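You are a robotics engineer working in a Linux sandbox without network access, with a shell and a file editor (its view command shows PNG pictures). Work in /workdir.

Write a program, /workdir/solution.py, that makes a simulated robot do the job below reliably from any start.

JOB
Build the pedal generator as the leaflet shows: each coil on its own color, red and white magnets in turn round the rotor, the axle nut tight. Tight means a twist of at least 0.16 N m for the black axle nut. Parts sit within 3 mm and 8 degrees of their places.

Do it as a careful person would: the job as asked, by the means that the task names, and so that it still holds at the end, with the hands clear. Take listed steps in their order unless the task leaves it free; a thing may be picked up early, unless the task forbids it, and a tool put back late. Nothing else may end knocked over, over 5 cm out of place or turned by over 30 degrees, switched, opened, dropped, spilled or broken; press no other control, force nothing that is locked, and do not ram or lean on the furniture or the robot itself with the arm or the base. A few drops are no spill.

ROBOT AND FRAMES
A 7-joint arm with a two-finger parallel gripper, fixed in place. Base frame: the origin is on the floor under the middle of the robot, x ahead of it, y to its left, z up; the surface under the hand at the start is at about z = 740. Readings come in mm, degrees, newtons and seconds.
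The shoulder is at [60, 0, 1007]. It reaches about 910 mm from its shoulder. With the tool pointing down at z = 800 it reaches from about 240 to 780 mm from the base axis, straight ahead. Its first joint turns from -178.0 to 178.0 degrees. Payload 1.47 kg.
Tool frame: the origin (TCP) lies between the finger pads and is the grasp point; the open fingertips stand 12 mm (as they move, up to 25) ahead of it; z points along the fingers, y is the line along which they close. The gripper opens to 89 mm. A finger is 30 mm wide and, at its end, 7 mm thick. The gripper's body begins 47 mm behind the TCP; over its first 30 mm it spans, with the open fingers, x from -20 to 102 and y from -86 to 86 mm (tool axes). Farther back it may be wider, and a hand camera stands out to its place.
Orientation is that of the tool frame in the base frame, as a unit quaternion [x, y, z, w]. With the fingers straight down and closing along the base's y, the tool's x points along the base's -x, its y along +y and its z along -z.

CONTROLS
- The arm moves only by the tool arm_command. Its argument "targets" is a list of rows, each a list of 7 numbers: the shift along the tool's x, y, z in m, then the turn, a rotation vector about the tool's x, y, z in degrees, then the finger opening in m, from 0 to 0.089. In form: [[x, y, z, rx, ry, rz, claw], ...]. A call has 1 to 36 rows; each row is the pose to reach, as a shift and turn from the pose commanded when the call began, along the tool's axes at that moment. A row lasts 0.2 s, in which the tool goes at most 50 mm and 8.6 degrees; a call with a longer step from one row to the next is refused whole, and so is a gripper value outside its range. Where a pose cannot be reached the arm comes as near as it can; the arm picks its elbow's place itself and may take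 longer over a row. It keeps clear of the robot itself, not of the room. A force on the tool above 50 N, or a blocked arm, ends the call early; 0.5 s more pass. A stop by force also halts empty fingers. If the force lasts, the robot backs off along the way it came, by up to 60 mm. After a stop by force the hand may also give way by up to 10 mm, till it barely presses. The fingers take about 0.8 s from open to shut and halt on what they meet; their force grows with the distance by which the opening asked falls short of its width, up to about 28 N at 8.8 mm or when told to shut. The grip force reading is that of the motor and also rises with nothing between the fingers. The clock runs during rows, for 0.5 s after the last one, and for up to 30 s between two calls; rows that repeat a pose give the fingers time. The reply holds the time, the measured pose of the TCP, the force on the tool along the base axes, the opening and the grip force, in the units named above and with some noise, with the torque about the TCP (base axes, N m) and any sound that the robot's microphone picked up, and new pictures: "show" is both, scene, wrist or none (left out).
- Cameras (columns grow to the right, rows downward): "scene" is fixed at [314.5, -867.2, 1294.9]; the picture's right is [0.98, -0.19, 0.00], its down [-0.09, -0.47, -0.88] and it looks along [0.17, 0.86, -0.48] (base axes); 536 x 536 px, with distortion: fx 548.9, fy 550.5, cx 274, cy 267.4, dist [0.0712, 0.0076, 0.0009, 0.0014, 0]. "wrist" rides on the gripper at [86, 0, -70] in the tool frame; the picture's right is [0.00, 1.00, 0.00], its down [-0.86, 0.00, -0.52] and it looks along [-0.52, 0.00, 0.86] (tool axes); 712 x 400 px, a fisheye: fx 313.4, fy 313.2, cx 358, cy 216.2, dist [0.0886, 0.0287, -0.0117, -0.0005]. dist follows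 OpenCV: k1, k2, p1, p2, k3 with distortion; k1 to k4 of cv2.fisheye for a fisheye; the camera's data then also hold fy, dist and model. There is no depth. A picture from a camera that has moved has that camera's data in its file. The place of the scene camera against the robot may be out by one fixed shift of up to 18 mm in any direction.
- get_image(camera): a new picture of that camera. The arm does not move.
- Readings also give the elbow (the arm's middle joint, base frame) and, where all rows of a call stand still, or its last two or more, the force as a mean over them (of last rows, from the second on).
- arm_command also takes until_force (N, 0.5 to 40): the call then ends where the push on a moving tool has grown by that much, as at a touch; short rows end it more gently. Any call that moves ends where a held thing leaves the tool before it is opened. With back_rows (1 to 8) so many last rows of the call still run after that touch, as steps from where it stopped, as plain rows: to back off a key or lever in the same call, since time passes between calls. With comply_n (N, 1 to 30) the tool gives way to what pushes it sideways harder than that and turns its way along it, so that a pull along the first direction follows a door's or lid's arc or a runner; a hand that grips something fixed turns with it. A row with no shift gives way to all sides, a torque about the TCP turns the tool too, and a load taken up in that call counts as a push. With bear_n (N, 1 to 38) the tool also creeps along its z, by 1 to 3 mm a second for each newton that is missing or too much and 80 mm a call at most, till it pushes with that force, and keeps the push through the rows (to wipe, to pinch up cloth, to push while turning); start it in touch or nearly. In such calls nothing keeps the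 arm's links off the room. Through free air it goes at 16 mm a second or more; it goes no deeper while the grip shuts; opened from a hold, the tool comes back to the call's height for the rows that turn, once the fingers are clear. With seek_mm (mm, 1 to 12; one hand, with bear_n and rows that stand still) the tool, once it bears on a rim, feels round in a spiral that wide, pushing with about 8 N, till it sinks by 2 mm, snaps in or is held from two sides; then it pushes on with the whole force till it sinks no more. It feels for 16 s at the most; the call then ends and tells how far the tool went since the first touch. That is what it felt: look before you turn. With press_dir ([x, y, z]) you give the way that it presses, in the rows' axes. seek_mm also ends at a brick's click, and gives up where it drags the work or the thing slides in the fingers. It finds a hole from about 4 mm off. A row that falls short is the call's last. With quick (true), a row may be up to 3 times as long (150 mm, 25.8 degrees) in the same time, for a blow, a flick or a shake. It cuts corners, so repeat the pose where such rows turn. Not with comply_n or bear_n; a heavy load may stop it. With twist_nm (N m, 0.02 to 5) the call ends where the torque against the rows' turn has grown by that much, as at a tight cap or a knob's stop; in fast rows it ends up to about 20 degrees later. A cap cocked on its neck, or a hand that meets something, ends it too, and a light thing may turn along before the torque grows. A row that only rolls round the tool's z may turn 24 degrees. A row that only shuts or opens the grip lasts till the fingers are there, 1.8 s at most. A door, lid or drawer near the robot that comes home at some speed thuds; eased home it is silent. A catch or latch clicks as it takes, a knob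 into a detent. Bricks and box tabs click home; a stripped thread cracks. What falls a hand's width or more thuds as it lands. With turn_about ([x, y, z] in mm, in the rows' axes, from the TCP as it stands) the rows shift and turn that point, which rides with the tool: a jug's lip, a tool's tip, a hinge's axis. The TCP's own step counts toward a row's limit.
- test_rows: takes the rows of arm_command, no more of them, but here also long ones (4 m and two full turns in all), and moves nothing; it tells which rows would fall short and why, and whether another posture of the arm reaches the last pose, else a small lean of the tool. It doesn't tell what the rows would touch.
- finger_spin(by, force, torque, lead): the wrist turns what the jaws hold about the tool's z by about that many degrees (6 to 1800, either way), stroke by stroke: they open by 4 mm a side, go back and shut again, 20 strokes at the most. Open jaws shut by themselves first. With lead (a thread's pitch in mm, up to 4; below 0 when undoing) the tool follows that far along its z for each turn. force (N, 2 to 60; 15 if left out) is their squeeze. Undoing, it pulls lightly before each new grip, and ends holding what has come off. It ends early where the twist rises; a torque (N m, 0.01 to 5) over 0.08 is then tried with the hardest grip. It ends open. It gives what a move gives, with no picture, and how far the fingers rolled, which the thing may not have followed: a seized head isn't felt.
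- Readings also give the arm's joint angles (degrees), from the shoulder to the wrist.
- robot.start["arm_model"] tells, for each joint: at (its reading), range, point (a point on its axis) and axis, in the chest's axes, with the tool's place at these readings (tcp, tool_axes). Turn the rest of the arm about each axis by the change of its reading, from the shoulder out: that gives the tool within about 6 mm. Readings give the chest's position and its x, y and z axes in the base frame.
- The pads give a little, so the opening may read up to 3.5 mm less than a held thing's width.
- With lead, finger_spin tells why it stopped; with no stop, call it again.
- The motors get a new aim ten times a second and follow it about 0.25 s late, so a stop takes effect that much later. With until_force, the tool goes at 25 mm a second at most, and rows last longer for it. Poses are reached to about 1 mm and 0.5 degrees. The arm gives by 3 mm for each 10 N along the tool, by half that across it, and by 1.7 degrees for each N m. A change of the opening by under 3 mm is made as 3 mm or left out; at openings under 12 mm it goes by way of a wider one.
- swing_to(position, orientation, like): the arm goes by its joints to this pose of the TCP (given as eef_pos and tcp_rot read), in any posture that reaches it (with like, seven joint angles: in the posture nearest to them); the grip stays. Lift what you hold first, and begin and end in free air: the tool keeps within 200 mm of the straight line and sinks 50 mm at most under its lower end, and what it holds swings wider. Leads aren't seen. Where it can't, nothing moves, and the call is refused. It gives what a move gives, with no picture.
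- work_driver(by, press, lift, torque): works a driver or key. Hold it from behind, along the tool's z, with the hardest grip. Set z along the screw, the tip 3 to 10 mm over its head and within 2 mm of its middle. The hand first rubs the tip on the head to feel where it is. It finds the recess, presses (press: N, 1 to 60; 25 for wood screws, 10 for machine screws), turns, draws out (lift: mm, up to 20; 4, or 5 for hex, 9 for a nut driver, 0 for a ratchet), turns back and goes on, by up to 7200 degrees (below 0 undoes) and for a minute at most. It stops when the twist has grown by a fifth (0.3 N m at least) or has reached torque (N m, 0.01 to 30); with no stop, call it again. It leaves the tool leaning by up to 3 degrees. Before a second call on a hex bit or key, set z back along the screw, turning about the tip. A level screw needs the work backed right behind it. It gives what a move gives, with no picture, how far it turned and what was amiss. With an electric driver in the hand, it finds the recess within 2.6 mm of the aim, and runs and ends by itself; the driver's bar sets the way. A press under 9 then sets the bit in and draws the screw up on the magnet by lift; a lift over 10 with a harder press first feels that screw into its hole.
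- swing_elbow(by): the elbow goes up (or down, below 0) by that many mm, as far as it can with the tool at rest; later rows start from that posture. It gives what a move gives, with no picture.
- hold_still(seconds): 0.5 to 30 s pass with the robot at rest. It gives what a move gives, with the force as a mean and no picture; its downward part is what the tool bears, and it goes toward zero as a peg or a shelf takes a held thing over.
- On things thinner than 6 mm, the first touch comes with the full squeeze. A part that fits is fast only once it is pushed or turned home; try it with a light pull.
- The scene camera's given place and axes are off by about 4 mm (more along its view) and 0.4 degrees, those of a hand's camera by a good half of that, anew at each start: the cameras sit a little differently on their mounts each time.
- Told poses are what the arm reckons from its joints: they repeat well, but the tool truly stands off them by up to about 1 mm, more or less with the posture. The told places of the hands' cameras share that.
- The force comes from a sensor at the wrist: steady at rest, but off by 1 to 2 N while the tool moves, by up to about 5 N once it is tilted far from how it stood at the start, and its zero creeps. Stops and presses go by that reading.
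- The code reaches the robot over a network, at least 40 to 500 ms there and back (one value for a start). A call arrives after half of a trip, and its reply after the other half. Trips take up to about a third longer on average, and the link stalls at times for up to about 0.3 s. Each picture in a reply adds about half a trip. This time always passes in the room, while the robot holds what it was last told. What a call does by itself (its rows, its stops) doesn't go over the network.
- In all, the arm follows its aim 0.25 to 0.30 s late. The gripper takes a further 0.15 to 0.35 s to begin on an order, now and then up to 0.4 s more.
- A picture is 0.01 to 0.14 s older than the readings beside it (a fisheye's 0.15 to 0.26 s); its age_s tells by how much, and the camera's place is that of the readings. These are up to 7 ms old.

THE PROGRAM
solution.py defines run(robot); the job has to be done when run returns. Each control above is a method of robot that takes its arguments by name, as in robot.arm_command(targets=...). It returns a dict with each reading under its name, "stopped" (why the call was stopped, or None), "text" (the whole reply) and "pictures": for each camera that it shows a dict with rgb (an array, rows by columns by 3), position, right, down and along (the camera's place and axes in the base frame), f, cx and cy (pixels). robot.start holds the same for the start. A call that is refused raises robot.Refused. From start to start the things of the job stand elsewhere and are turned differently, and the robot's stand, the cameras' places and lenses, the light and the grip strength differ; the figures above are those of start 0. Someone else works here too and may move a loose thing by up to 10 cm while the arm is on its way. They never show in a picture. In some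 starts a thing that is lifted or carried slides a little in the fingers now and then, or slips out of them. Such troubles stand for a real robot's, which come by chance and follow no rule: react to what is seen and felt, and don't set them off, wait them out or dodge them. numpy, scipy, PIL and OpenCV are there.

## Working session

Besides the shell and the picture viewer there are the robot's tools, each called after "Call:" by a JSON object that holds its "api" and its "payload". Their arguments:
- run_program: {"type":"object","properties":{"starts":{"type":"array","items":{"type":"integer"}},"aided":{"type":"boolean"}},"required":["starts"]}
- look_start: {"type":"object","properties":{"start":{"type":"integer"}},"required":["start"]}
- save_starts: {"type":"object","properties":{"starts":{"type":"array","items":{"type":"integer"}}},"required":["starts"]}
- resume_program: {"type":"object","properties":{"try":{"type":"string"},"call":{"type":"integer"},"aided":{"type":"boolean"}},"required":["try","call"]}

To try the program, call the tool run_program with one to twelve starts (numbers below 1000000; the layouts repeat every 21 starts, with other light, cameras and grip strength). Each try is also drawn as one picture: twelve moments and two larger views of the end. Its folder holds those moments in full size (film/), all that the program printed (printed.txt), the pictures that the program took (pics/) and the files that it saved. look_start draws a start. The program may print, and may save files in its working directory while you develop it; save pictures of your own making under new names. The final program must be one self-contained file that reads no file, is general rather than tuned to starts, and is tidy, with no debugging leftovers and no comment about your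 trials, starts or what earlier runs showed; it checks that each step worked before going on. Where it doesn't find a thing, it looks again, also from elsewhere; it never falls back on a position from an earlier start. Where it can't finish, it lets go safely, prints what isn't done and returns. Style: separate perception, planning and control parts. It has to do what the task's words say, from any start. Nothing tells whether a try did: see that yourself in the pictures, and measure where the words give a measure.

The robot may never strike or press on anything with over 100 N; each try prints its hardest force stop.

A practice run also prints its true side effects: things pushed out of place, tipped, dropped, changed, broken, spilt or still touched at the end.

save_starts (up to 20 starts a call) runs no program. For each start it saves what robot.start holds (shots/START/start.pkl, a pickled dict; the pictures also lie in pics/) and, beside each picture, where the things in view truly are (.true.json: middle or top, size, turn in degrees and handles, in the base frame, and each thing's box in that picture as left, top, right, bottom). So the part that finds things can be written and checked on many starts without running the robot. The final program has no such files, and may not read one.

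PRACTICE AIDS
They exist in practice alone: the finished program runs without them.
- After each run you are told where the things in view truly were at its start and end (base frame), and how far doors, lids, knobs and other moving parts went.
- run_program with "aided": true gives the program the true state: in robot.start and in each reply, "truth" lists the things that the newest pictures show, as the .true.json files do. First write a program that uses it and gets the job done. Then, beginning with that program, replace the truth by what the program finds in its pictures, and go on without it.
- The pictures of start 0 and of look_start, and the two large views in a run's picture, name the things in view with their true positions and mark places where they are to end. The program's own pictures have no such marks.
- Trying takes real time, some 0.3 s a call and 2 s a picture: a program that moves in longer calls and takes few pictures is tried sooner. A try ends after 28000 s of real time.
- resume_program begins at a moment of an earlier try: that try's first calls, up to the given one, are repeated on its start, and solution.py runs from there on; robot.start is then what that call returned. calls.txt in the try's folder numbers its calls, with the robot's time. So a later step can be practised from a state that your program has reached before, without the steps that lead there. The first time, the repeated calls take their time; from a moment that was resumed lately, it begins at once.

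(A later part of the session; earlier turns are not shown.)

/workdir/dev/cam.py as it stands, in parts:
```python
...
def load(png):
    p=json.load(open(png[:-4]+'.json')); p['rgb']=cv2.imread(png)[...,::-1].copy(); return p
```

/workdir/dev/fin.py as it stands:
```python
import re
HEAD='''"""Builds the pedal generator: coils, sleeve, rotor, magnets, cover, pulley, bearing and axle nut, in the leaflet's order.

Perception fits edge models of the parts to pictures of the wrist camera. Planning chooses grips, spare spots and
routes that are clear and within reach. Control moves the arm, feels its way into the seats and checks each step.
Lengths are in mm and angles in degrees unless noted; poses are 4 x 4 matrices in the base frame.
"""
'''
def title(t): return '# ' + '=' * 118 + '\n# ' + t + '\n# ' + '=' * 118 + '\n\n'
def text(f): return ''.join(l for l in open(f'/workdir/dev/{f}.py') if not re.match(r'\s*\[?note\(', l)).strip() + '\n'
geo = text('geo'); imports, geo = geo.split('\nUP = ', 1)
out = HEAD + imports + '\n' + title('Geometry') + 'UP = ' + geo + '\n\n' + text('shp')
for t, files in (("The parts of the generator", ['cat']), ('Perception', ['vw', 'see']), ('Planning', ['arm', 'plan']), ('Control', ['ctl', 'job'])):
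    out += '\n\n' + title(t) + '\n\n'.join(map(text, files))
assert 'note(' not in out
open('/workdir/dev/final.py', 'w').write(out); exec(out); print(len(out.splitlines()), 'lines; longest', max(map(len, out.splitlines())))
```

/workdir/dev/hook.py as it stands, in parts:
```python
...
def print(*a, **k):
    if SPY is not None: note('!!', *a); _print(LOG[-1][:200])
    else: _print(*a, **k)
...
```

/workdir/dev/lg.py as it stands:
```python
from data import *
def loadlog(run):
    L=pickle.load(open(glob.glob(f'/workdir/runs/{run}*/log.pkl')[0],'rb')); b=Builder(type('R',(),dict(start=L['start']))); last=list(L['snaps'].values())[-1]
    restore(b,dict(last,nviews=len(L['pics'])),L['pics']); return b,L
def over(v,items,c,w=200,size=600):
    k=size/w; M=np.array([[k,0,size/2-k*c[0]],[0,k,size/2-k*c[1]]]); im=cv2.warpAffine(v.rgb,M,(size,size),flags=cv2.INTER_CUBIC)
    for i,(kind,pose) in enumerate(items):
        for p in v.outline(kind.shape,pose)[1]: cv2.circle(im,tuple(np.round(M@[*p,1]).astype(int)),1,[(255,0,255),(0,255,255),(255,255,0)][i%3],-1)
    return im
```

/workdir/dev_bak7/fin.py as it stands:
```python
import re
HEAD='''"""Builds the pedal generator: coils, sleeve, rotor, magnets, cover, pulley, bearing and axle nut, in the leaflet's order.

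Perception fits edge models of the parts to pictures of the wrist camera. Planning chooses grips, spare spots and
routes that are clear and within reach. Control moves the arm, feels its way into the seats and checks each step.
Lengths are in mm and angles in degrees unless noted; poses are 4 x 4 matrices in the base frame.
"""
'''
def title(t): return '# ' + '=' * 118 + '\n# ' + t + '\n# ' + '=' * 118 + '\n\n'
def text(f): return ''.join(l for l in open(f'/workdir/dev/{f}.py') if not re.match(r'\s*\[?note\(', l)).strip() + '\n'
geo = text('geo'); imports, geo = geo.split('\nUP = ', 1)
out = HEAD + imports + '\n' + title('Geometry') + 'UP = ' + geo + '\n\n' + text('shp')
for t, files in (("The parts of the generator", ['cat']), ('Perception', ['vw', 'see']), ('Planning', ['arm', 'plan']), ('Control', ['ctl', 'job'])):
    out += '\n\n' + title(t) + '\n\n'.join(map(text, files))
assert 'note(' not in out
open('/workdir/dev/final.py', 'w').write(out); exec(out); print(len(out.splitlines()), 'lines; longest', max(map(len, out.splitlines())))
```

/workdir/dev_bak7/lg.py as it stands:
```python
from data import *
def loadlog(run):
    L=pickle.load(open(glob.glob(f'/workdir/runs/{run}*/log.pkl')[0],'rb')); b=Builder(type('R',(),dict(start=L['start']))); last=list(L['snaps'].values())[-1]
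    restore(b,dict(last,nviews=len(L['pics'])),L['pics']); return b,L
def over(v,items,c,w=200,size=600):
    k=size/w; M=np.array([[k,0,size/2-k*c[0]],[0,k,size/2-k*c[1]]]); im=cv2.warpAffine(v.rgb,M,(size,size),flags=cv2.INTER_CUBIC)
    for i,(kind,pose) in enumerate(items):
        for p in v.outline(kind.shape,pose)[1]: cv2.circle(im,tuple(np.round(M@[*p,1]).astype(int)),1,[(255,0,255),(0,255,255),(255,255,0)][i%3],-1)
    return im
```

```bash
cd /workdir/dev; python3 fin.py; cp final.py ../solution.py; diff ../final_044.py final.py; python3 -m pyflakes final.py 2>&1 | head
```

```text
1966 lines; longest 147
346c346
< BEARING = ring_kind("bearing", "steel", 1, 12.6, 9, 6.3, 7)
---
> BEARING = ring_kind("bearing", "steel", 1, 12.6, 9, 6.3, 7, bands=(2.5, 6.5))
540c540
< WORKSPACE = (-120, -900), (960, 640)
---
> WORKSPACE, REACH = ((-120, -900), (960, 640)), 930
586a587,595
> def brass_band(view, pose):
>     """How clearly (0 to 1) the bearing's brass cage shows between its two steel washers."""
>     bearings = np.radians(azimuth(carry(invert(pose), view.eye)) + np.arange(-50, 51, 12.5))
>     rings = [np.c_[np.cos(bearings), np.sin(bearings), 0 * bearings] * BEARING.radius + z * UP for z in (0.5, BEARING.height / 2, 8.5)]
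>     red, _, blue = view.sample(view.image, view.project(carry(pose, rings))).transpose(2, 0, 1)
>     below, band, above = (red - blue) / (red + blue + 20)
>     return np.clip(np.mean(band - np.maximum(below, above)) / 0.25, 0, 1)
> 
> 
595c604,605
<     return edges * (0.5 + min(colour, 0.5)), len(points) / len(kind.shape.visible(carry(invert(pose), view.eye))[0])
---
>     score = edges * (0.5 + min(colour, 0.5)) + (0.25 * brass_band(view, pose) if kind is BEARING else 0)
>     return score, len(points) / len(kind.shape.visible(carry(invert(pose), view.eye))[0])
815c825
<         """Spots where the kind's colour gathers in about its size, the likeliest first."""
---
>         """Spots where the kind's colour gathers in about its size, the clearest and best seen first."""
818,819c828,829
<         spots, response = [], np.float32((inner - outer) * allowed)
<         while len(spots) < kind.count + 8 and response.max() > 0.05:
---
>         peaks, response = [], np.float32((inner - outer) * allowed)
>         while len(peaks) < 60 and response.max() > 0.05:
821c831
<             spots.append(self.points[cell])
---
>             peaks.append((response[cell] * self.cover[cell] / (self.cover[cell] + 3), cell))
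823c833
<         return spots
---
>         return [self.points[cell] for _, cell in sorted(peaks, reverse=True)[:kind.count + 8]]
938a949
>         unsure = (place[2, 3] - base.pose[2, 3]) / 60       # the higher above the base, the farther aside a view may show it
940c951,953
<             pose = refine(kind.shape, place, view, GUIDED, blockers=blockers)
---
>             aside = unsure * unit(np.cross(view.eye - place[:3, 3], UP))
>             poses = [refine(kind.shape, frame(side * aside) @ place, view, GUIDED, blockers=blockers) for side in (0, 1, -1)]
>             pose = max(poses, key=lambda one: agreement(view, kind, one, blockers)[0])
942c955
<             fits.append((score * (np.linalg.norm(difference(pose, place)[:3]) < 3), in_sight, azimuth(pose[:, 0])))
---
>             fits.append((score * (abs(pose[2, 3] - place[2, 3]) < 3), in_sight, azimuth(pose[:, 0])))
944,945c957
<         least = 0.7 * LIKELY if kind is BEARING else LIKELY     # steel on steel shows faint edges
<         if scores @ shares <= least * shares.sum():
---
>         if scores @ shares <= LIKELY * shares.sum():
988c1000
<         self.boards = [box_round(points, BOARD) for points in floor.blobs(self.on_table(floor) & (wood > 0.6), 12000)]
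---
>         self.boards = [box_round(points, BOARD) for points in floor.blobs(self.on_table(floor, 6) & (wood > 0.6), 12000)]
995c1007
<     def on_table(self, floor):
---
>     def on_table(self, floor, margin):
997c1009
<         return cv2.erode(cv2.fillConvexPoly(np.zeros(floor.cover.shape, np.uint8), corners, 1), np.ones((7, 7))) > 0
---
>         return cv2.erode(cv2.fillConvexPoly(np.zeros(floor.cover.shape, np.uint8), corners, 1), np.ones((margin + 1,) * 2)) > 0
1000c1012,1013
<         """How unlikely it is that a part rests like this, given where the boards are and where it was sought in vain."""
---
>         """How unlikely it is that a part rests like this, given the boards, the stator's plate and where it was sought in vain."""
>         plate = self.stator.solids[0]
1002c1015,1017
<         inset = -min(solid.distance_in_plan(part.centre) for solid in self.boards + self.stator.solids[:1])
---
>         sunk = -plate.distance(carry(part.pose, part.kind.shape.edges[:, 0])).min()
>         inset = -min(solid.distance_in_plan(part.centre) for solid in (plate, *self.boards))
>         doubt = 0.05 * misses + 0.1 * max(sunk - 3.5, 0)
1004c1019
<             return 0.05 * misses
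---
>             return doubt
1006,1007c1021,1022
<             return 0.05 * misses + 0.1 * (inset > 5 or inset < -part.kind.radius - 8)
<         return 0.05 * misses + 0.15 * (inset < -3 if part.bottom > BOARD - 1 else inset > 0)
---
>             return doubt + 0.1 * (inset > 5 or inset < -part.kind.radius - 8)
>         return doubt + 0.15 * (inset < -3 if part.bottom > BOARD - 1 else inset > 0)
1012c1027,1028
<         allowed = self.on_table(floor) & floor.outside(known, 4) & floor.outside(self.fixtures, 14)
---
>         allowed = self.on_table(floor, 20) & floor.outside(known, 4) & floor.outside(self.fixtures, 14)
>         allowed &= np.linalg.norm(floor.points[..., :2], axis=-1) < REACH
1019c1035
<             found.append(locate(kind, views, spot, 12 if kind.small else 18, (TABLE, BOARD), blockers, self.doubt))
---
>             found.append(locate(kind, views, spot, 14 if kind.small else 22, (TABLE, BOARD), blockers, self.doubt))
1240c1256
<         sides = [(np.eye(4), kind.width, 0, length / 2)] + [(turn("x", 90), length, 8, 8)] * (kind.small and length > kind.radius)
---
>         sides = [(np.eye(4), kind.width, 0, length / 2)] + [(turn("x", 90), length, 8, 8)] * (kind.small and kind is not NUT)
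1710a1727,1729
>         if self.tight:
>             raise Trouble("the tight nut isn't seen in its place")
>         first = min(first, len(scene.views) - 1)
1718c1737
<             scene.find_parts(scene.views[first:], *WORKSPACE, LIKELY, fallen)
---
>             scene.find_parts(scene.views[first:], *WORKSPACE, LIKELY if self.planner.round < 4 else FAINT, fallen)
python3.13: No module named pyflakes
```

Call:
{"api": "run_program", "payload": {"starts": [82,83,84,92,93,96,102]}}

```text
start 82: the program ran to its end; ended at 789 s after 273 calls; force stops 0; side effects: none; picture: runs/048_start82/film.png
truly, at the start (base frame, mm): stator plate middle [508.0, -19.0, 794.0], turned -168.0 degrees; yellow coil middle [589.0, 368.0, 755.0], turned 169.0 degrees; green coil middle [594.0, 246.0, 758.0], turned -146.0 degrees; blue coil middle [463.0, 105.0, 755.0], turned 65.0 degrees; yellow coil middle [370.0, 142.0, 750.0], turned -10.0 degrees; green coil middle [491.0, 206.0, 758.0], turned -41.0 degrees; blue coil middle [501.0, 310.0, 758.0], turned -90.0 degrees; brass axle sleeve middle [546.0, 259.0, 759.0], turned 149.0 degrees; magnet rotor middle [733.0, 313.0, 773.0], turned 24.0 degrees; north magnet middle [574.0, -368.0, 756.0], turned 32.0 degrees; south magnet middle [494.0, -162.0, 756.0], turned 134.0 degrees; north magnet middle [600.0, -131.0, 748.0], turned -180.0 degrees; south magnet middle [552.0, -305.0, 756.0], turned 8.0 degrees; north magnet middle [496.0, -270.0, 756.0], turned -52.0 degrees; south magnet middle [462.0, -210.0, 756.0], turned -82.0 degrees; north magnet middle [488.0, -359.0, 756.0], turned -166.0 degrees
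truly, at the end (base frame, mm): stator plate middle [508.0, -19.0, 794.0], turned -168.0 degrees; yellow coil middle [463.0, -29.0, 763.0], turned 89.0 degrees; green coil middle [494.0, -64.0, 763.0], turned -134.0 degrees; blue coil middle [539.0, -53.0, 763.0], turned -140.0 degrees; magnet rotor middle [508.0, -20.0, 800.0], turned 5.0 degrees; north magnet middle [512.0, -65.0, 786.0], turned -85.0 degrees; north magnet middle [462.0, -23.0, 786.0], turned -175.0 degrees; south magnet middle [478.0, -55.0, 786.0], turned -130.0 degrees; steel keeper disc middle [508.0, -20.0, 802.0], turned 5.0 degrees; teal drive pulley middle [508.0, -20.0, 817.0], turned 5.0 degrees; thrust bearing middle [508.0, -19.0, 830.0], turned 30.0 degrees; black axle nut middle [508.0, -19.0, 843.0], turned 143.0 degrees; magnet kit board middle [590.0, -272.0, 744.0], turned -82.0 degrees; coil kit board middle [595.0, 235.0, 744.0], turned -90.0 degrees; pedal generator leaflet middle [863.0, -21.0, 873.0], turned -93.0 degrees
The generator is built, and its nut is tight.

start 83: the program ran to its end; ended at 672 s after 273 calls; force stops 0; side effects: none; picture: runs/048_start83/film.png
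truly, at the start (base frame, mm): stator plate middle [516.0, -157.0, 794.0], turned 84.0 degrees; yellow coil middle [545.0, 52.0, 758.0], turned -83.0 degrees; green coil middle [544.0, 116.0, 758.0], turned -4.0 degrees; blue coil middle [561.0, -30.0, 758.0], turned 105.0 degrees; yellow coil middle [428.0, 21.0, 750.0], turned 171.0 degrees; green coil middle [467.0, 80.0, 758.0], turned -39.0 degrees; blue coil middle [501.0, 160.0, 758.0], turned -90.0 degrees; brass axle sleeve middle [674.0, 33.0, 759.0], turned -137.0 degrees; magnet rotor middle [704.0, 183.0, 774.0], turned -10.0 degrees; north magnet middle [659.0, -330.0, 756.0], turned 24.0 degrees; south magnet middle [484.0, -272.0, 748.0], turned -107.0 degrees; north magnet middle [545.0, -538.0, 756.0], turned 57.0 degrees; south magnet middle [615.0, -299.0, 756.0], turned -118.0 degrees; north magnet middle [452.0, -420.0, 748.0], turned -120.0 degrees; south magnet middle [507.0, -332.0, 756.0], turned -93.0 degrees; north magnet middle [505.0, -475.0, 756.0], turned 90.0 degrees
truly, at the end (base frame, mm): stator plate middle [516.0, -157.0, 794.0], turned 84.0 degrees; blue coil middle [474.0, -176.0, 763.0], turned 36.0 degrees; yellow coil middle [511.0, -204.0, 763.0], turned 116.0 degrees; magnet rotor middle [515.0, -157.0, 800.0], turned -32.0 degrees; north magnet middle [491.0, -197.0, 786.0], turned -123.0 degrees; south magnet middle [525.0, -203.0, 786.0], turned -77.0 degrees; south magnet middle [471.0, -168.0, 786.0], turned -167.0 degrees; steel keeper disc middle [515.0, -157.0, 802.0], turned -92.0 degrees; teal drive pulley middle [515.0, -157.0, 817.0], turned 88.0 degrees; thrust bearing middle [516.0, -158.0, 830.0], turned -127.0 degrees; black axle nut middle [516.0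, -157.0, 843.0], turned -91.0 degrees; coil kit board middle [595.0, 85.0, 744.0], turned -90.0 degrees; magnet kit board middle [597.0, -421.0, 744.0], turned -93.0 degrees; pedal generator leaflet middle [875.0, -157.0, 873.0], turned -91.0 degrees
The generator is built, and its nut is tight.

start 84: the program ran to its end; ended at 838 s after 285 calls; force stops 0; side effects: none; picture: runs/048_start84/film.png
truly, at the start (base frame, mm): stator plate middle [550.0, -15.0, 794.0], turned -90.0 degrees; yellow coil middle [576.0, 101.0, 755.0], turned 142.0 degrees; green coil middle [711.0, 115.0, 758.0], turned -125.0 degrees; blue coil middle [655.0, 116.0, 758.0], turned 38.0 degrees; yellow coil middle [479.0, 162.0, 758.0], turned -123.0 degrees; green coil middle [379.0, 216.0, 750.0], turned 32.0 degrees; blue coil middle [501.0, 310.0, 758.0], turned -90.0 degrees; brass axle sleeve middle [699.0, 185.0, 759.0], turned 103.0 degrees; magnet rotor middle [622.0, 301.0, 774.0], turned -118.0 degrees; north magnet middle [687.0, -213.0, 756.0], turned 96.0 degrees; south magnet middle [548.0, -278.0, 756.0], turned 105.0 degrees; north magnet middle [730.0, -131.0, 748.0], turned 157.0 degrees; south magnet middle [594.0, -221.0, 756.0], turned 140.0 degrees; north magnet middle [468.0, -319.0, 756.0], turned 99.0 degrees; south magnet middle [510.0, -195.0, 756.0], turned 127.0 degrees; north magnet middle [297.0, -238.0, 748.0], turned -7.0 degrees
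truly, at the end (base frame, mm): stator plate middle [550.0, -15.0, 794.0], turned -90.0 degrees; magnet rotor middle [550.0, -15.0, 800.0], turned -135.0 degrees; steel keeper disc middle [550.0, -15.0, 802.0], turned 165.0 degrees; teal drive pulley middle [549.0, -15.0, 817.0], turned 165.0 degrees; thrust bearing middle [550.0, -15.0, 830.0], turned -132.0 degrees; black axle nut middle [550.0, -15.0, 843.0], turned 165.0 degrees; magnet kit board middle [595.0, -265.0, 744.0], turned -90.0 degrees; coil kit board middle [595.0, 235.0, 744.0], turned -90.0 degrees; pedal generator leaflet middle [865.0, -15.0, 873.0], turned -90.0 degrees
Trying again: the fingers have not closed on the sleeve as they should.
The generator is built, and its nut is tight.

start 92: the program ran to its end; ended at 716 s after 285 calls; force stops 0; side effects: none; picture: runs/048_start92/film.png
truly, at the start (base frame, mm): stator plate middle [494.0, -120.0, 794.0], turned -40.0 degrees; yellow coil middle [555.0, 135.0, 758.0], turned -90.0 degrees; green coil middle [568.0, 250.0, 758.0], turned 26.0 degrees; blue coil middle [596.0, 81.0, 758.0], turned 177.0 degrees; yellow coil middle [404.0, 133.0, 750.0], turned 155.0 degrees; green coil middle [501.0, 135.0, 758.0], turned -90.0 degrees; blue coil middle [507.0, 222.0, 758.0], turned 21.0 degrees; brass axle sleeve middle [749.0, 61.0, 751.0], turned 85.0 degrees; magnet rotor middle [713.0, 192.0, 774.0], turned -176.0 degrees; north magnet middle [480.0, -265.0, 756.0], turned -51.0 degrees; south magnet middle [516.0, -282.0, 756.0], turned -94.0 degrees; north magnet middle [545.0, -509.0, 751.0], turned 132.0 degrees; south magnet middle [568.0, -358.0, 756.0], turned 79.0 degrees; north magnet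 middle [386.0, -363.0, 748.0], turned -67.0 degrees; south magnet middle [366.0, -278.0, 748.0], turned -144.0 degrees; north magnet middle [469.0, -344.0, 756.0], turned -63.0 degrees
truly, at the end (base frame, mm): stator plate middle [494.0, -120.0, 794.0], turned -40.0 degrees; green coil middle [450.0, -136.0, 763.0], turned -94.0 degrees; yellow coil middle [530.0, -149.0, 763.0], turned 106.0 degrees; blue coil middle [487.0, -165.0, 763.0], turned -67.0 degrees; magnet rotor middle [494.0, -120.0, 800.0], turned 141.0 degrees; north magnet middle [465.0, -156.0, 786.0], turned -130.0 degrees; south magnet middle [499.0, -166.0, 786.0], turned 96.0 degrees; steel keeper disc middle [495.0, -120.0, 802.0], turned 81.0 degrees; teal drive pulley middle [494.0, -121.0, 817.0], turned 141.0 degrees; thrust bearing middle [494.0, -120.0, 830.0], turned 92.0 degrees; black axle nut middle [494.0, -120.0, 843.0], turned 78.0 degrees; magnet kit board middle [595.0, -365.0, 744.0], turned -90.0 degrees; coil kit board middle [593.0, 135.0, 744.0], turned -90.0 degrees; pedal generator leaflet middle [869.0, -153.0, 873.0], turned -91.0 degrees
The generator is built, and its nut is tight.

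start 93: the program ran to its end; ended at 886 s after 359 calls; force stops 0; side effects: none; picture: runs/048_start93/film.png
truly, at the start (base frame, mm): stator plate middle [532.0, -47.0, 794.0], turned -94.0 degrees; yellow coil middle [698.0, 130.0, 758.0], turned -35.0 degrees; green coil middle [550.0, 231.0, 758.0], turned -10.0 degrees; blue coil middle [731.0, 49.0, 754.0], turned 127.0 degrees; yellow coil middle [454.0, 113.0, 755.0], turned 119.0 degrees; green coil middle [453.0, 173.0, 754.0], turned -79.0 degrees; blue coil middle [501.0, 260.0, 758.0], turned -90.0 degrees; brass axle sleeve middle [582.0, 309.0, 759.0], turned -61.0 degrees; magnet rotor middle [723.0, 254.0, 774.0], turned 46.0 degrees; north magnet middle [566.0, -172.0, 748.0], turned 139.0 degrees; south magnet middle [561.0, -332.0, 756.0], turned 109.0 degrees; north magnet middle [543.0, -455.0, 747.0], turned 151.0 degrees; south magnet middle [551.0, -245.0, 756.0], turned -177.0 degrees; north magnet middle [479.0, -293.0, 756.0], turned 135.0 degrees; south magnet middle [501.0, -231.0, 756.0], turned -90.0 degrees; north magnet middle [392.0, -297.0, 748.0], turned -62.0 degrees
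truly, at the end (base frame, mm): stator plate middle [532.0, -47.0, 794.0], turned -94.0 degrees; blue coil middle [491.0, -68.0, 763.0], turned -147.0 degrees; yellow coil middle [530.0, -93.0, 763.0], turned 39.0 degrees; magnet rotor middle [532.0, -47.0, 800.0], turned 31.0 degrees; steel keeper disc middle [532.0, -47.0, 802.0], turned 151.0 degrees; teal drive pulley middle [533.0, -48.0, 817.0], turned 151.0 degrees; thrust bearing middle [532.0, -47.0, 830.0], turned -35.0 degrees; black axle nut middle [532.0, -47.0, 843.0], turned 66.0 degrees; coil kit board middle [595.0, 185.0, 744.0], turned -90.0 degrees; magnet kit board middle [595.0, -315.0, 744.0], turned -90.0 degrees; pedal generator leaflet middle [865.0, -65.0, 873.0], turned -90.0 degrees
Trying again: the fingers have not closed on the yellow coil as they should.
Trying again: the yellow coil has slipped out of the fingers.
Trying again: the pulley has slipped out of the fingers.
The generator is built, and its nut is tight.

start 96: the program ran to its end; ended at 858 s after 332 calls; force stops 0; side effects: none; picture: runs/048_start96/film.png
truly, at the start (base frame, mm): stator plate middle [427.0, -533.0, 794.0], turned -134.0 degrees; yellow coil middle [507.0, -432.0, 755.0], turned 84.0 degrees; green coil middle [504.0, -356.0, 758.0], turned 69.0 degrees; blue coil middle [398.0, -325.0, 755.0], turned -28.0 degrees; yellow coil middle [511.0, -261.0, 758.0], turned 9.0 degrees; green coil middle [437.0, -273.0, 750.0], turned -24.0 degrees; blue coil middle [605.0, -192.0, 758.0], turned -134.0 degrees; brass axle sleeve middle [598.0, -534.0, 751.0], turned 7.0 degrees; magnet rotor middle [680.0, -357.0, 774.0], turned 48.0 degrees; north magnet middle [106.0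, -755.0, 747.0], turned 114.0 degrees; south magnet middle [340.0, -624.0, 756.0], turned -43.0 degrees; north magnet middle [215.0, -709.0, 756.0], turned -162.0 degrees; south magnet middle [184.0, -669.0, 756.0], turned -45.0 degrees; north magnet middle [87.0, -682.0, 756.0], turned -20.0 degrees; south magnet middle [191.0, -559.0, 756.0], turned -158.0 degrees; north magnet middle [23.0, -529.0, 748.0], turned -11.0 degrees
truly, at the end (base frame, mm): stator plate middle [427.0, -533.0, 794.0], turned -134.0 degrees; yellow coil middle [395.0, -567.0, 763.0], turned 82.0 degrees; blue coil middle [382.0, -522.0, 763.0], turned -16.0 degrees; green coil middle [415.0, -489.0, 763.0], turned -18.0 degrees; magnet rotor middle [427.0, -533.0, 800.0], turned 4.0 degrees; north magnet middle [381.0, -536.0, 786.0], turned -176.0 degrees; south magnet middle [393.0, -503.0, 786.0], turned -41.0 degrees; steel keeper disc middle [427.0, -534.0, 802.0], turned 4.0 degrees; teal drive pulley middle [428.0, -534.0, 817.0], turned -56.0 degrees; thrust bearing middle [428.0, -533.0, 830.0], turned 174.0 degrees; black axle nut middle [427.0, -533.0, 843.0], turned -117.0 degrees; pedal generator leaflet middle [607.0, -700.0, 873.0], turned -135.0 degrees; magnet kit board middle [234.0, -679.0, 744.0], turned -135.0 degrees; coil kit board middle [589.0, -326.0, 744.0], turned -134.0 degrees
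The generator is built, and its nut is tight.

start 102: the program ran to its end; ended at 784 s after 315 calls; force stops 0; side effects: none; picture: runs/048_start102/film.png
truly, at the start (base frame, mm): stator plate middle [550.0, 35.0, 794.0], turned -90.0 degrees; yellow coil middle [554.0, 281.0, 758.0], turned -93.0 degrees; green coil middle [471.0, 152.0, 755.0], turned 25.0 degrees; blue coil middle [569.0, 167.0, 758.0], turned -68.0 degrees; yellow coil middle [497.0, 208.0, 758.0], turned -93.0 degrees; green coil middle [499.0, 256.0, 758.0], turned 85.0 degrees; blue coil middle [504.0, 358.0, 758.0], turned -93.0 degrees; brass axle sleeve middle [644.0, 227.0, 759.0], turned -133.0 degrees; magnet rotor middle [656.0, 329.0, 774.0], turned -81.0 degrees; north magnet middle [600.0, -99.0, 756.0], turned 68.0 degrees; south magnet middle [563.0, -171.0, 756.0], turned 105.0 degrees; north magnet middle [548.0, -302.0, 756.0], turned -91.0 degrees; south magnet middle [526.0, -73.0, 748.0], turned 21.0 degrees; north magnet middle [502.0, -241.0, 756.0], turned -84.0 degrees; south magnet middle [419.0, -146.0, 748.0], turned -19.0 degrees; north magnet middle [443.0, -304.0, 751.0], turned 169.0 degrees
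truly, at the end (base frame, mm): stator plate middle [550.0, 35.0, 794.0], turned -90.0 degrees; green coil middle [510.0, 59.0, 763.0], turned 139.0 degrees; yellow coil middle [550.0, 81.0, 763.0], turned -67.0 degrees; blue coil middle [590.0, 58.0, 763.0], turned -143.0 degrees; magnet rotor middle [550.0, 35.0, 800.0], turned -105.0 degrees; north magnet middle [562.0, 79.0, 786.0], turned 75.0 degrees; south magnet middle [527.0, 75.0, 786.0], turned 120.0 degrees; north magnet middle [505.0, 47.0, 786.0], turned -15.0 degrees; steel keeper disc middle [550.0, 34.0, 802.0], turned 15.0 degrees; teal drive pulley middle [550.0, 34.0, 817.0], turned -165.0 degrees; thrust bearing middle [550.0, 35.0, 830.0], turned 110.0 degrees; black axle nut middle [550.0, 35.0, 843.0], turned -29.0 degrees; coil kit board middle [594.0, 279.0, 744.0], turned -93.0 degrees; magnet kit board middle [592.0, -219.0, 744.0], turned -91.0 degrees; pedal generator leaflet middle [873.0, 8.0, 873.0], turned -91.0 degrees
Trying again: the fingers have not closed on the blue coil as they should.
Trying again: the yellow coil has slipped out of the fingers.
Trying again: the white magnet has slipped out of the fingers.
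The generator is built, and its nut is tight.
```

```bash
cd /workdir; cp solution.py final_048.py; rm -rf dev_bak8; mkdir dev_bak8; cp dev/{geo,shp,cat,vw,see,arm,plan,ctl,job}.py dev_bak8/; cat dev/films.py; python3 dev/films.py 048 82 83 84 92 93 96 102; ls -la dev/films*.png; ls runs/048_start82 runs/048_start82/film
```

```text
import cv2,numpy as np,sys,glob
for n,k in enumerate(range(2,len(sys.argv),3)):
    ims=[cv2.imread(f'/workdir/runs/{sys.argv[1]}_start{s}/film.png') for s in sys.argv[k:k+3]]
    rows=[np.hstack([np.vstack([np.hstack([i[200*r:200*r+200,320*c+60:320*c+260] for c in range(4)]) for r in (1,2)]),i[600:,120:520],i[600:,640:]]) for i in ims]
    for r,s in zip(rows,sys.argv[k:k+3]): cv2.putText(r,s,(4,24),0,0.9,(0,255,255),2)
    cv2.imwrite(f'/workdir/dev/films{n}.png',np.vstack(rows))
-rw-r--r-- 1 agent agent 3184699 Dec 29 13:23 dev/films0.png
-rw-r--r-- 1 agent agent 3229642 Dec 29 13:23 dev/films1.png
-rw-r--r-- 1 agent agent 1140220 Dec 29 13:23 dev/films2.png
runs/048_start82:
calls.txt
film
film.png
pics
printed.txt
solution.py

runs/048_start82/film:
00_0s.png
01_22s.png
02_74s.png
03_97s.png
04_123s.png
05_174s.png
06_220s.png
07_312s.png
08_386s.png
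09_481s.png
10_692s.png
11_789s.png
```

View /workdir/dev/films0.png

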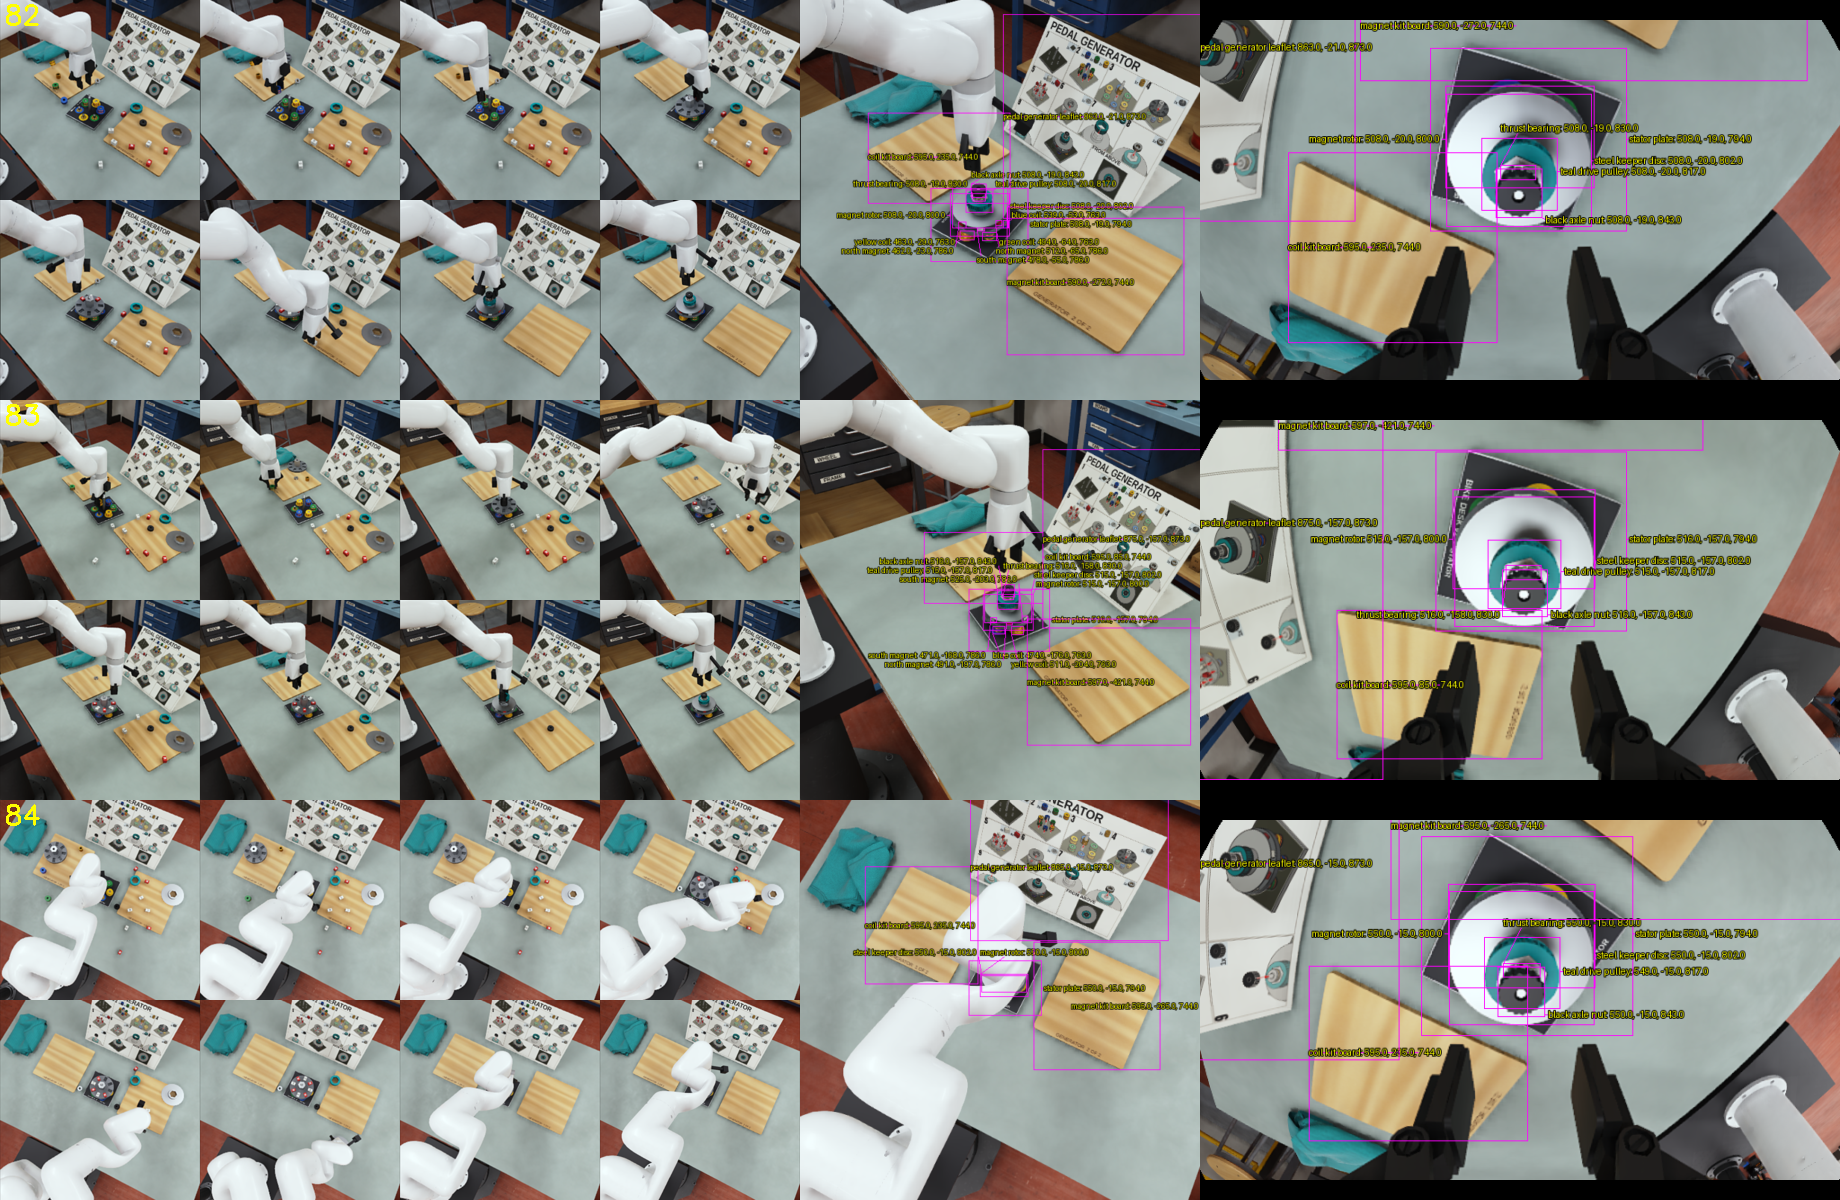

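View /workdir/dev/films1.png

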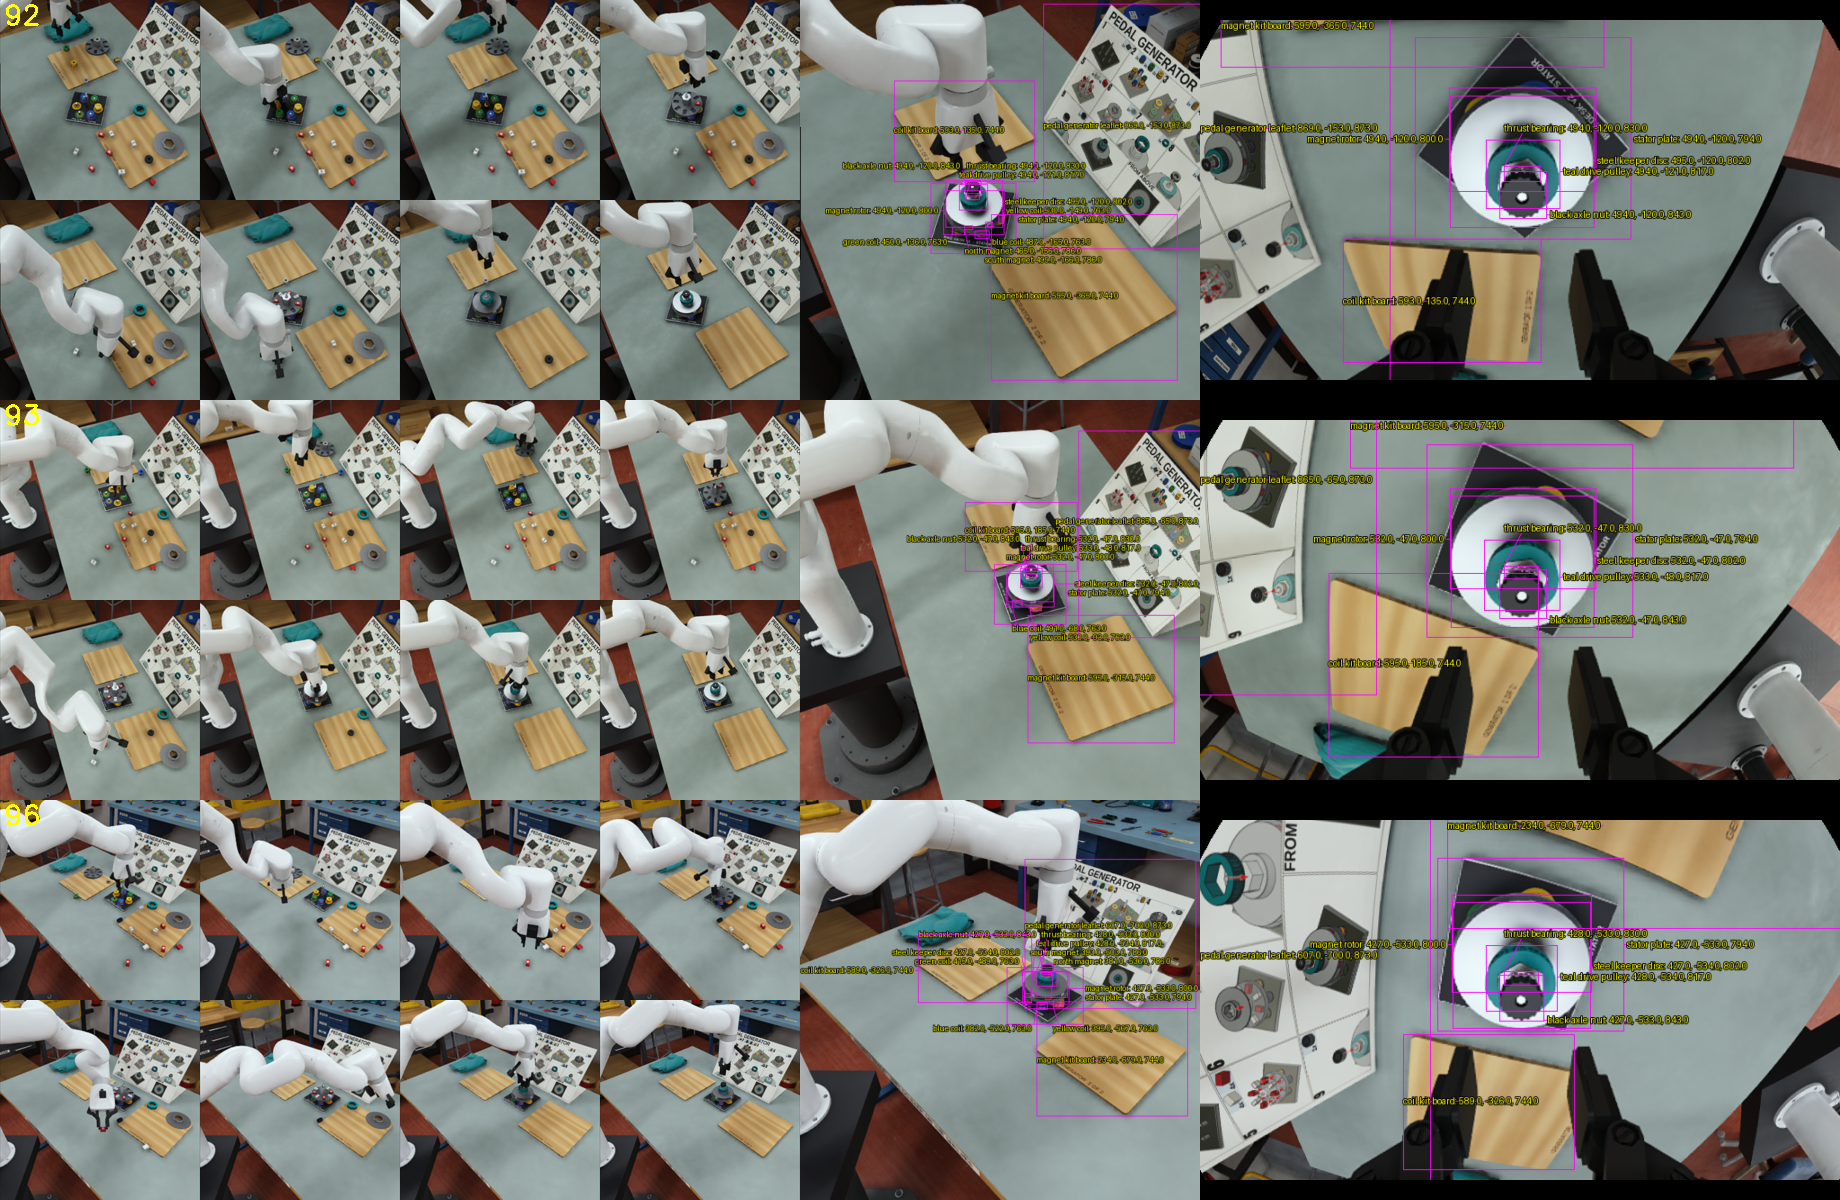

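View /workdir/dev/films2.png

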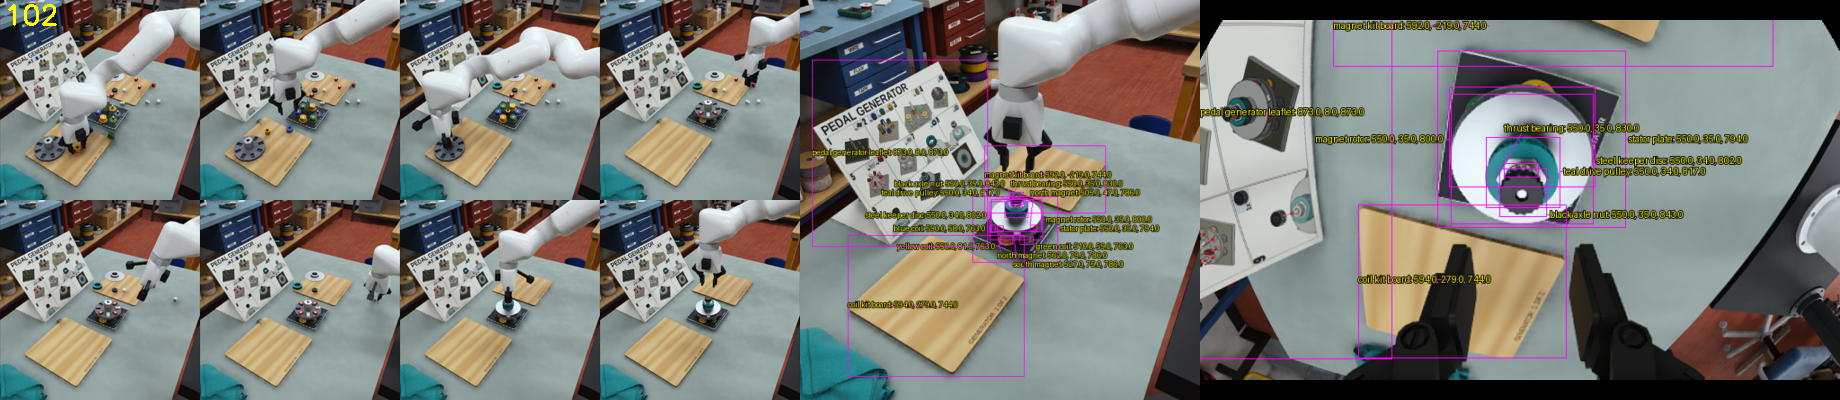

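```bash
cd /workdir; cat dev/sheet.py; cat dev/pics.py; head -30 runs/048_start82/calls.txt | cut -c1-220; ls runs/048_start82/pics | head -8; ls runs/048_start82/pics | wc -l; cat runs/048_start82/pics/$(ls runs/048_start82/pics | grep json | sed -n 20p)
```

```text
import sys,glob,cv2,numpy as np
run=sys.argv[1]; fs=sorted(glob.glob(f'/workdir/runs/{run}/pics/*wrist.png'))
a,b=(int(sys.argv[2]),int(sys.argv[3])) if len(sys.argv)>3 else (0,len(fs))
ims=[]
for f in fs[a:b]:
    im=cv2.imread(f)[0:300,156:556]; im=cv2.resize(im,(200,150),interpolation=cv2.INTER_AREA)
    cv2.putText(im,f.split('/')[-1][:3],(2,12),0,0.45,(0,255,255),1); ims.append(im)
n=8
while len(ims)%n: ims.append(np.zeros_like(ims[0]))
cv2.imwrite('/workdir/dev/sheet.png',np.vstack([np.hstack(ims[i:i+n]) for i in range(0,len(ims),n)]))
from lg import *
import json
def picviews(run, start, nums=None):
    S=pickle.load(open(f'/workdir/shots/{start}/start.pkl','rb')); t0=toolpose(S); p0=S['pictures']['wrist']
    cam=lambda p: frame(p['position'],Rotation.from_matrix(np.array([p[k] for k in ('right','down','along')]).T).as_matrix())
    seat=invert(t0)@cam(p0); out={}
    for f in sorted(glob.glob(f'/workdir/runs/{run}/pics/*_wrist.png')):
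        n=int(f.split('/')[-1].split('_')[0])
        if nums is None or n in nums:
            p=json.load(open(f[:-4]+'.json')); p['rgb']=cv2.imread(f)[...,::-1].copy(); out[n]=View(p,cam(p)@invert(seat),89.)
    return S,out
1 3.0 s arm_command
2 5.6 s arm_command
3 8.3 s arm_command
4 11.0 s arm_command
5 14.6 s arm_command
6 16.9 s arm_command
7 19.6 s arm_command
8 22.2 s arm_command
9 25.0 s arm_command
10 43.3 s arm_command
11 48.3 s swing_to
12 50.8 s arm_command
13 53.3 s arm_command
14 54.9 s arm_command
15 57.1 s arm_command
16 60.3 s arm_command
17 62.1 s arm_command
18 63.2 s arm_command
19 65.2 s arm_command
20 67.5 s arm_command
21 69.4 s arm_command
22 70.8 s arm_command
23 73.8 s arm_command
24 76.0 s arm_command
25 77.5 s arm_command
26 79.4 s arm_command
27 83.2 s arm_command
28 85.0 s arm_command
29 86.1 s arm_command
30 88.1 s arm_command
000_scene.json
000_scene.png
000_wrist.json
000_wrist.png
001_wrist.json
001_wrist.png
002_wrist.json
002_wrist.png
188
{"position": [670.5, 283.6, 953.4], "right": [0.4393, -0.8983, -0.0002], "down": [-0.7683, -0.3757, 0.5182], "along": [-0.4656, -0.2276, -0.8552], "f": 313.4, "cx": 358.0, "cy": 216.2, "fy": 313.2, "dist": [0.0886, 0.0287, -0.0117, -0.0005], "model": "fisheye", "age_s": 0.194}
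```

```bash
cd /workdir/dev; cat > inner.py <<'E'
import sys,glob,json,cv2,numpy as np
# top views of the stator from the program's own pictures: bare, with coils, with magnets
def top(f,c,z,n=300,half=75):
    p=json.load(open(f[:-4]+'.json')); R=np.array([p[k] for k in('right','down','along')]); g=np.linspace(-half,half,n)
    X=np.dstack([c[0]-g[:,None]+0*g,c[1]-g[None]+0*g[:,None],np.full((n,n),z)]); Q=(X-p['position'])@R.T
    r=np.hypot(Q[...,0],Q[...,1]); t=np.arctan2(r,Q[...,2]); k=p['dist']; td=t*(1+k[0]*t**2+k[1]*t**4+k[2]*t**6+k[3]*t**8)
    u=p['cx']+p['f']*td*Q[...,0]/(r+1e-9); v=p['cy']+p['fy']*td*Q[...,1]/(r+1e-9)
    return cv2.remap(cv2.imread(f),np.float32(u),np.float32(v),cv2.INTER_CUBIC),np.linalg.norm(np.r_[c,z]-p['position']),p
def spots(im,n,R,test,phase):
    h=cv2.cvtColor(cv2.GaussianBlur(im,(0,0),2),cv2.COLOR_BGR2HSV); m=np.float32(test(*h.transpose(2,0,1).astype(int))); m=cv2.blur(m,(25,25))
    return max(np.sort([m[int(150+2*R*np.sin(a)),int(150+2*R*np.cos(a))] for a in np.radians(ph+np.arange(n)*360/n)])[:2].mean() for ph in range(0,360//n,3))
rows=[]
for a in sys.argv[2:]:
    s,x,y=a.split(','); c=np.array([float(x),float(y)]); fs=sorted(glob.glob(f'/workdir/runs/{sys.argv[1]}_start{s}/pics/*wrist.png'))
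    near=[(i,f) for i,f in enumerate(fs) if np.linalg.norm(np.array(json.load(open(f[:-4]+'.json'))['position'])[:2]-c)<170]
    red=lambda H,S,V:((H<8)|(H>170))&(S>110)&(V>50); col=lambda H,S,V:(S>90)&(V>35)&(H>14)&(H<130)
    sc=[(i,f,spots(top(f,c,773)[0],6,46,col,0),spots(top(f,c,794)[0],4,46,red,0)) for i,f in near]
    bare=min([q for q in near if q[0]<10],key=lambda q:top(q[1],c,752)[1])[1]
    mags=[q for q in sc if q[3]>0.3]; coils=[q for q in sc if q[2]>0.45 and q[0]<mags[0][0]]
    ims=[(bare,752)]+[(q[1],770) for q in coils[-3::2]]+[(q[1],794) for q in mags[-3:]]
    out=[]
    for f,z in ims:
        im=top(f,c,z)[0]; cv2.putText(im,s+' '+f.split('/')[-1][:3],(2,14),0,0.5,(0,255,255),1); out.append(im)
    rows.append(np.hstack(out+[np.zeros_like(out[0])]*(6-len(out))))
for k in range(0,len(rows),4): cv2.imwrite(f'inner{k//4}.png',np.vstack(rows[k:k+4]))
E
python3 inner.py 048 82,508,-19 83,516,-157 84,550,-15 92,494,-120 93,532,-47 96,427,-533 102,550,35
```

```text
Traceback (most recent call last):
  File "/workdir/dev/inner.py", line 19, in <module>
    mags=[q for q in sc if q[3]>0.3]; coils=[q for q in sc if q[2]>0.45 and q[0]<mags[0][0]]
                                                                                 ~~~~^^^
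IndexError: list index out of range
```

View /workdir/dev/inner0.png

```text
The path /workdir/dev/inner0.png does not exist. Please provide a valid path.
```

View /workdir/dev/inner1.png

```text
The path /workdir/dev/inner1.png does not exist. Please provide a valid path.
```

```bash
cd /workdir/dev; grep -n "POCKET_RADIUS\|POSTS =" cat.py | head -4; python3 - <<'E'
s=open('inner.py').read()
s=s.replace("mags=[q for q in sc if q[3]>0.3]; coils=[q for q in sc if q[2]>0.45 and q[0]<mags[0][0]]","mags=[q for q in sc if q[3]>0.6*max(p[3] for p in sc)]; coils=[q for q in sc if q[2]>0.75*max(p[2] for p in sc if p[0]<mags[0][0]) and q[0]<mags[0][0]]; print(s,max(p[3] for p in sc))")
s=s.replace("(S>110)&(V>50)","(S>80)&(V>40)")
open('inner.py','w').write(s)
E
python3 inner.py 048 82,508,-19 83,516,-157 84,550,-15 92,494,-120 93,532,-47 96,427,-533 102,550,35; ls inner*.png
```

```text
2:POSTS = regular_polygon(6, 46.0)
4:ROTOR_DISC, HUB_TOP, POCKET_RADIUS, POCKET_FLOOR, POCKET_DEPTH = 11.2, 51.4, 46.0, 3.0, 6.5
87:        shape.outline(rectangle(22.7, 14.7, POCKET_RADIUS, bearing), ROTOR_DISC)
82 0.4448
83 0.2576
84 0.32
92 0.4432
93 0.2952
96 0.308
102 0.3016
inner0.png
inner1.png
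```

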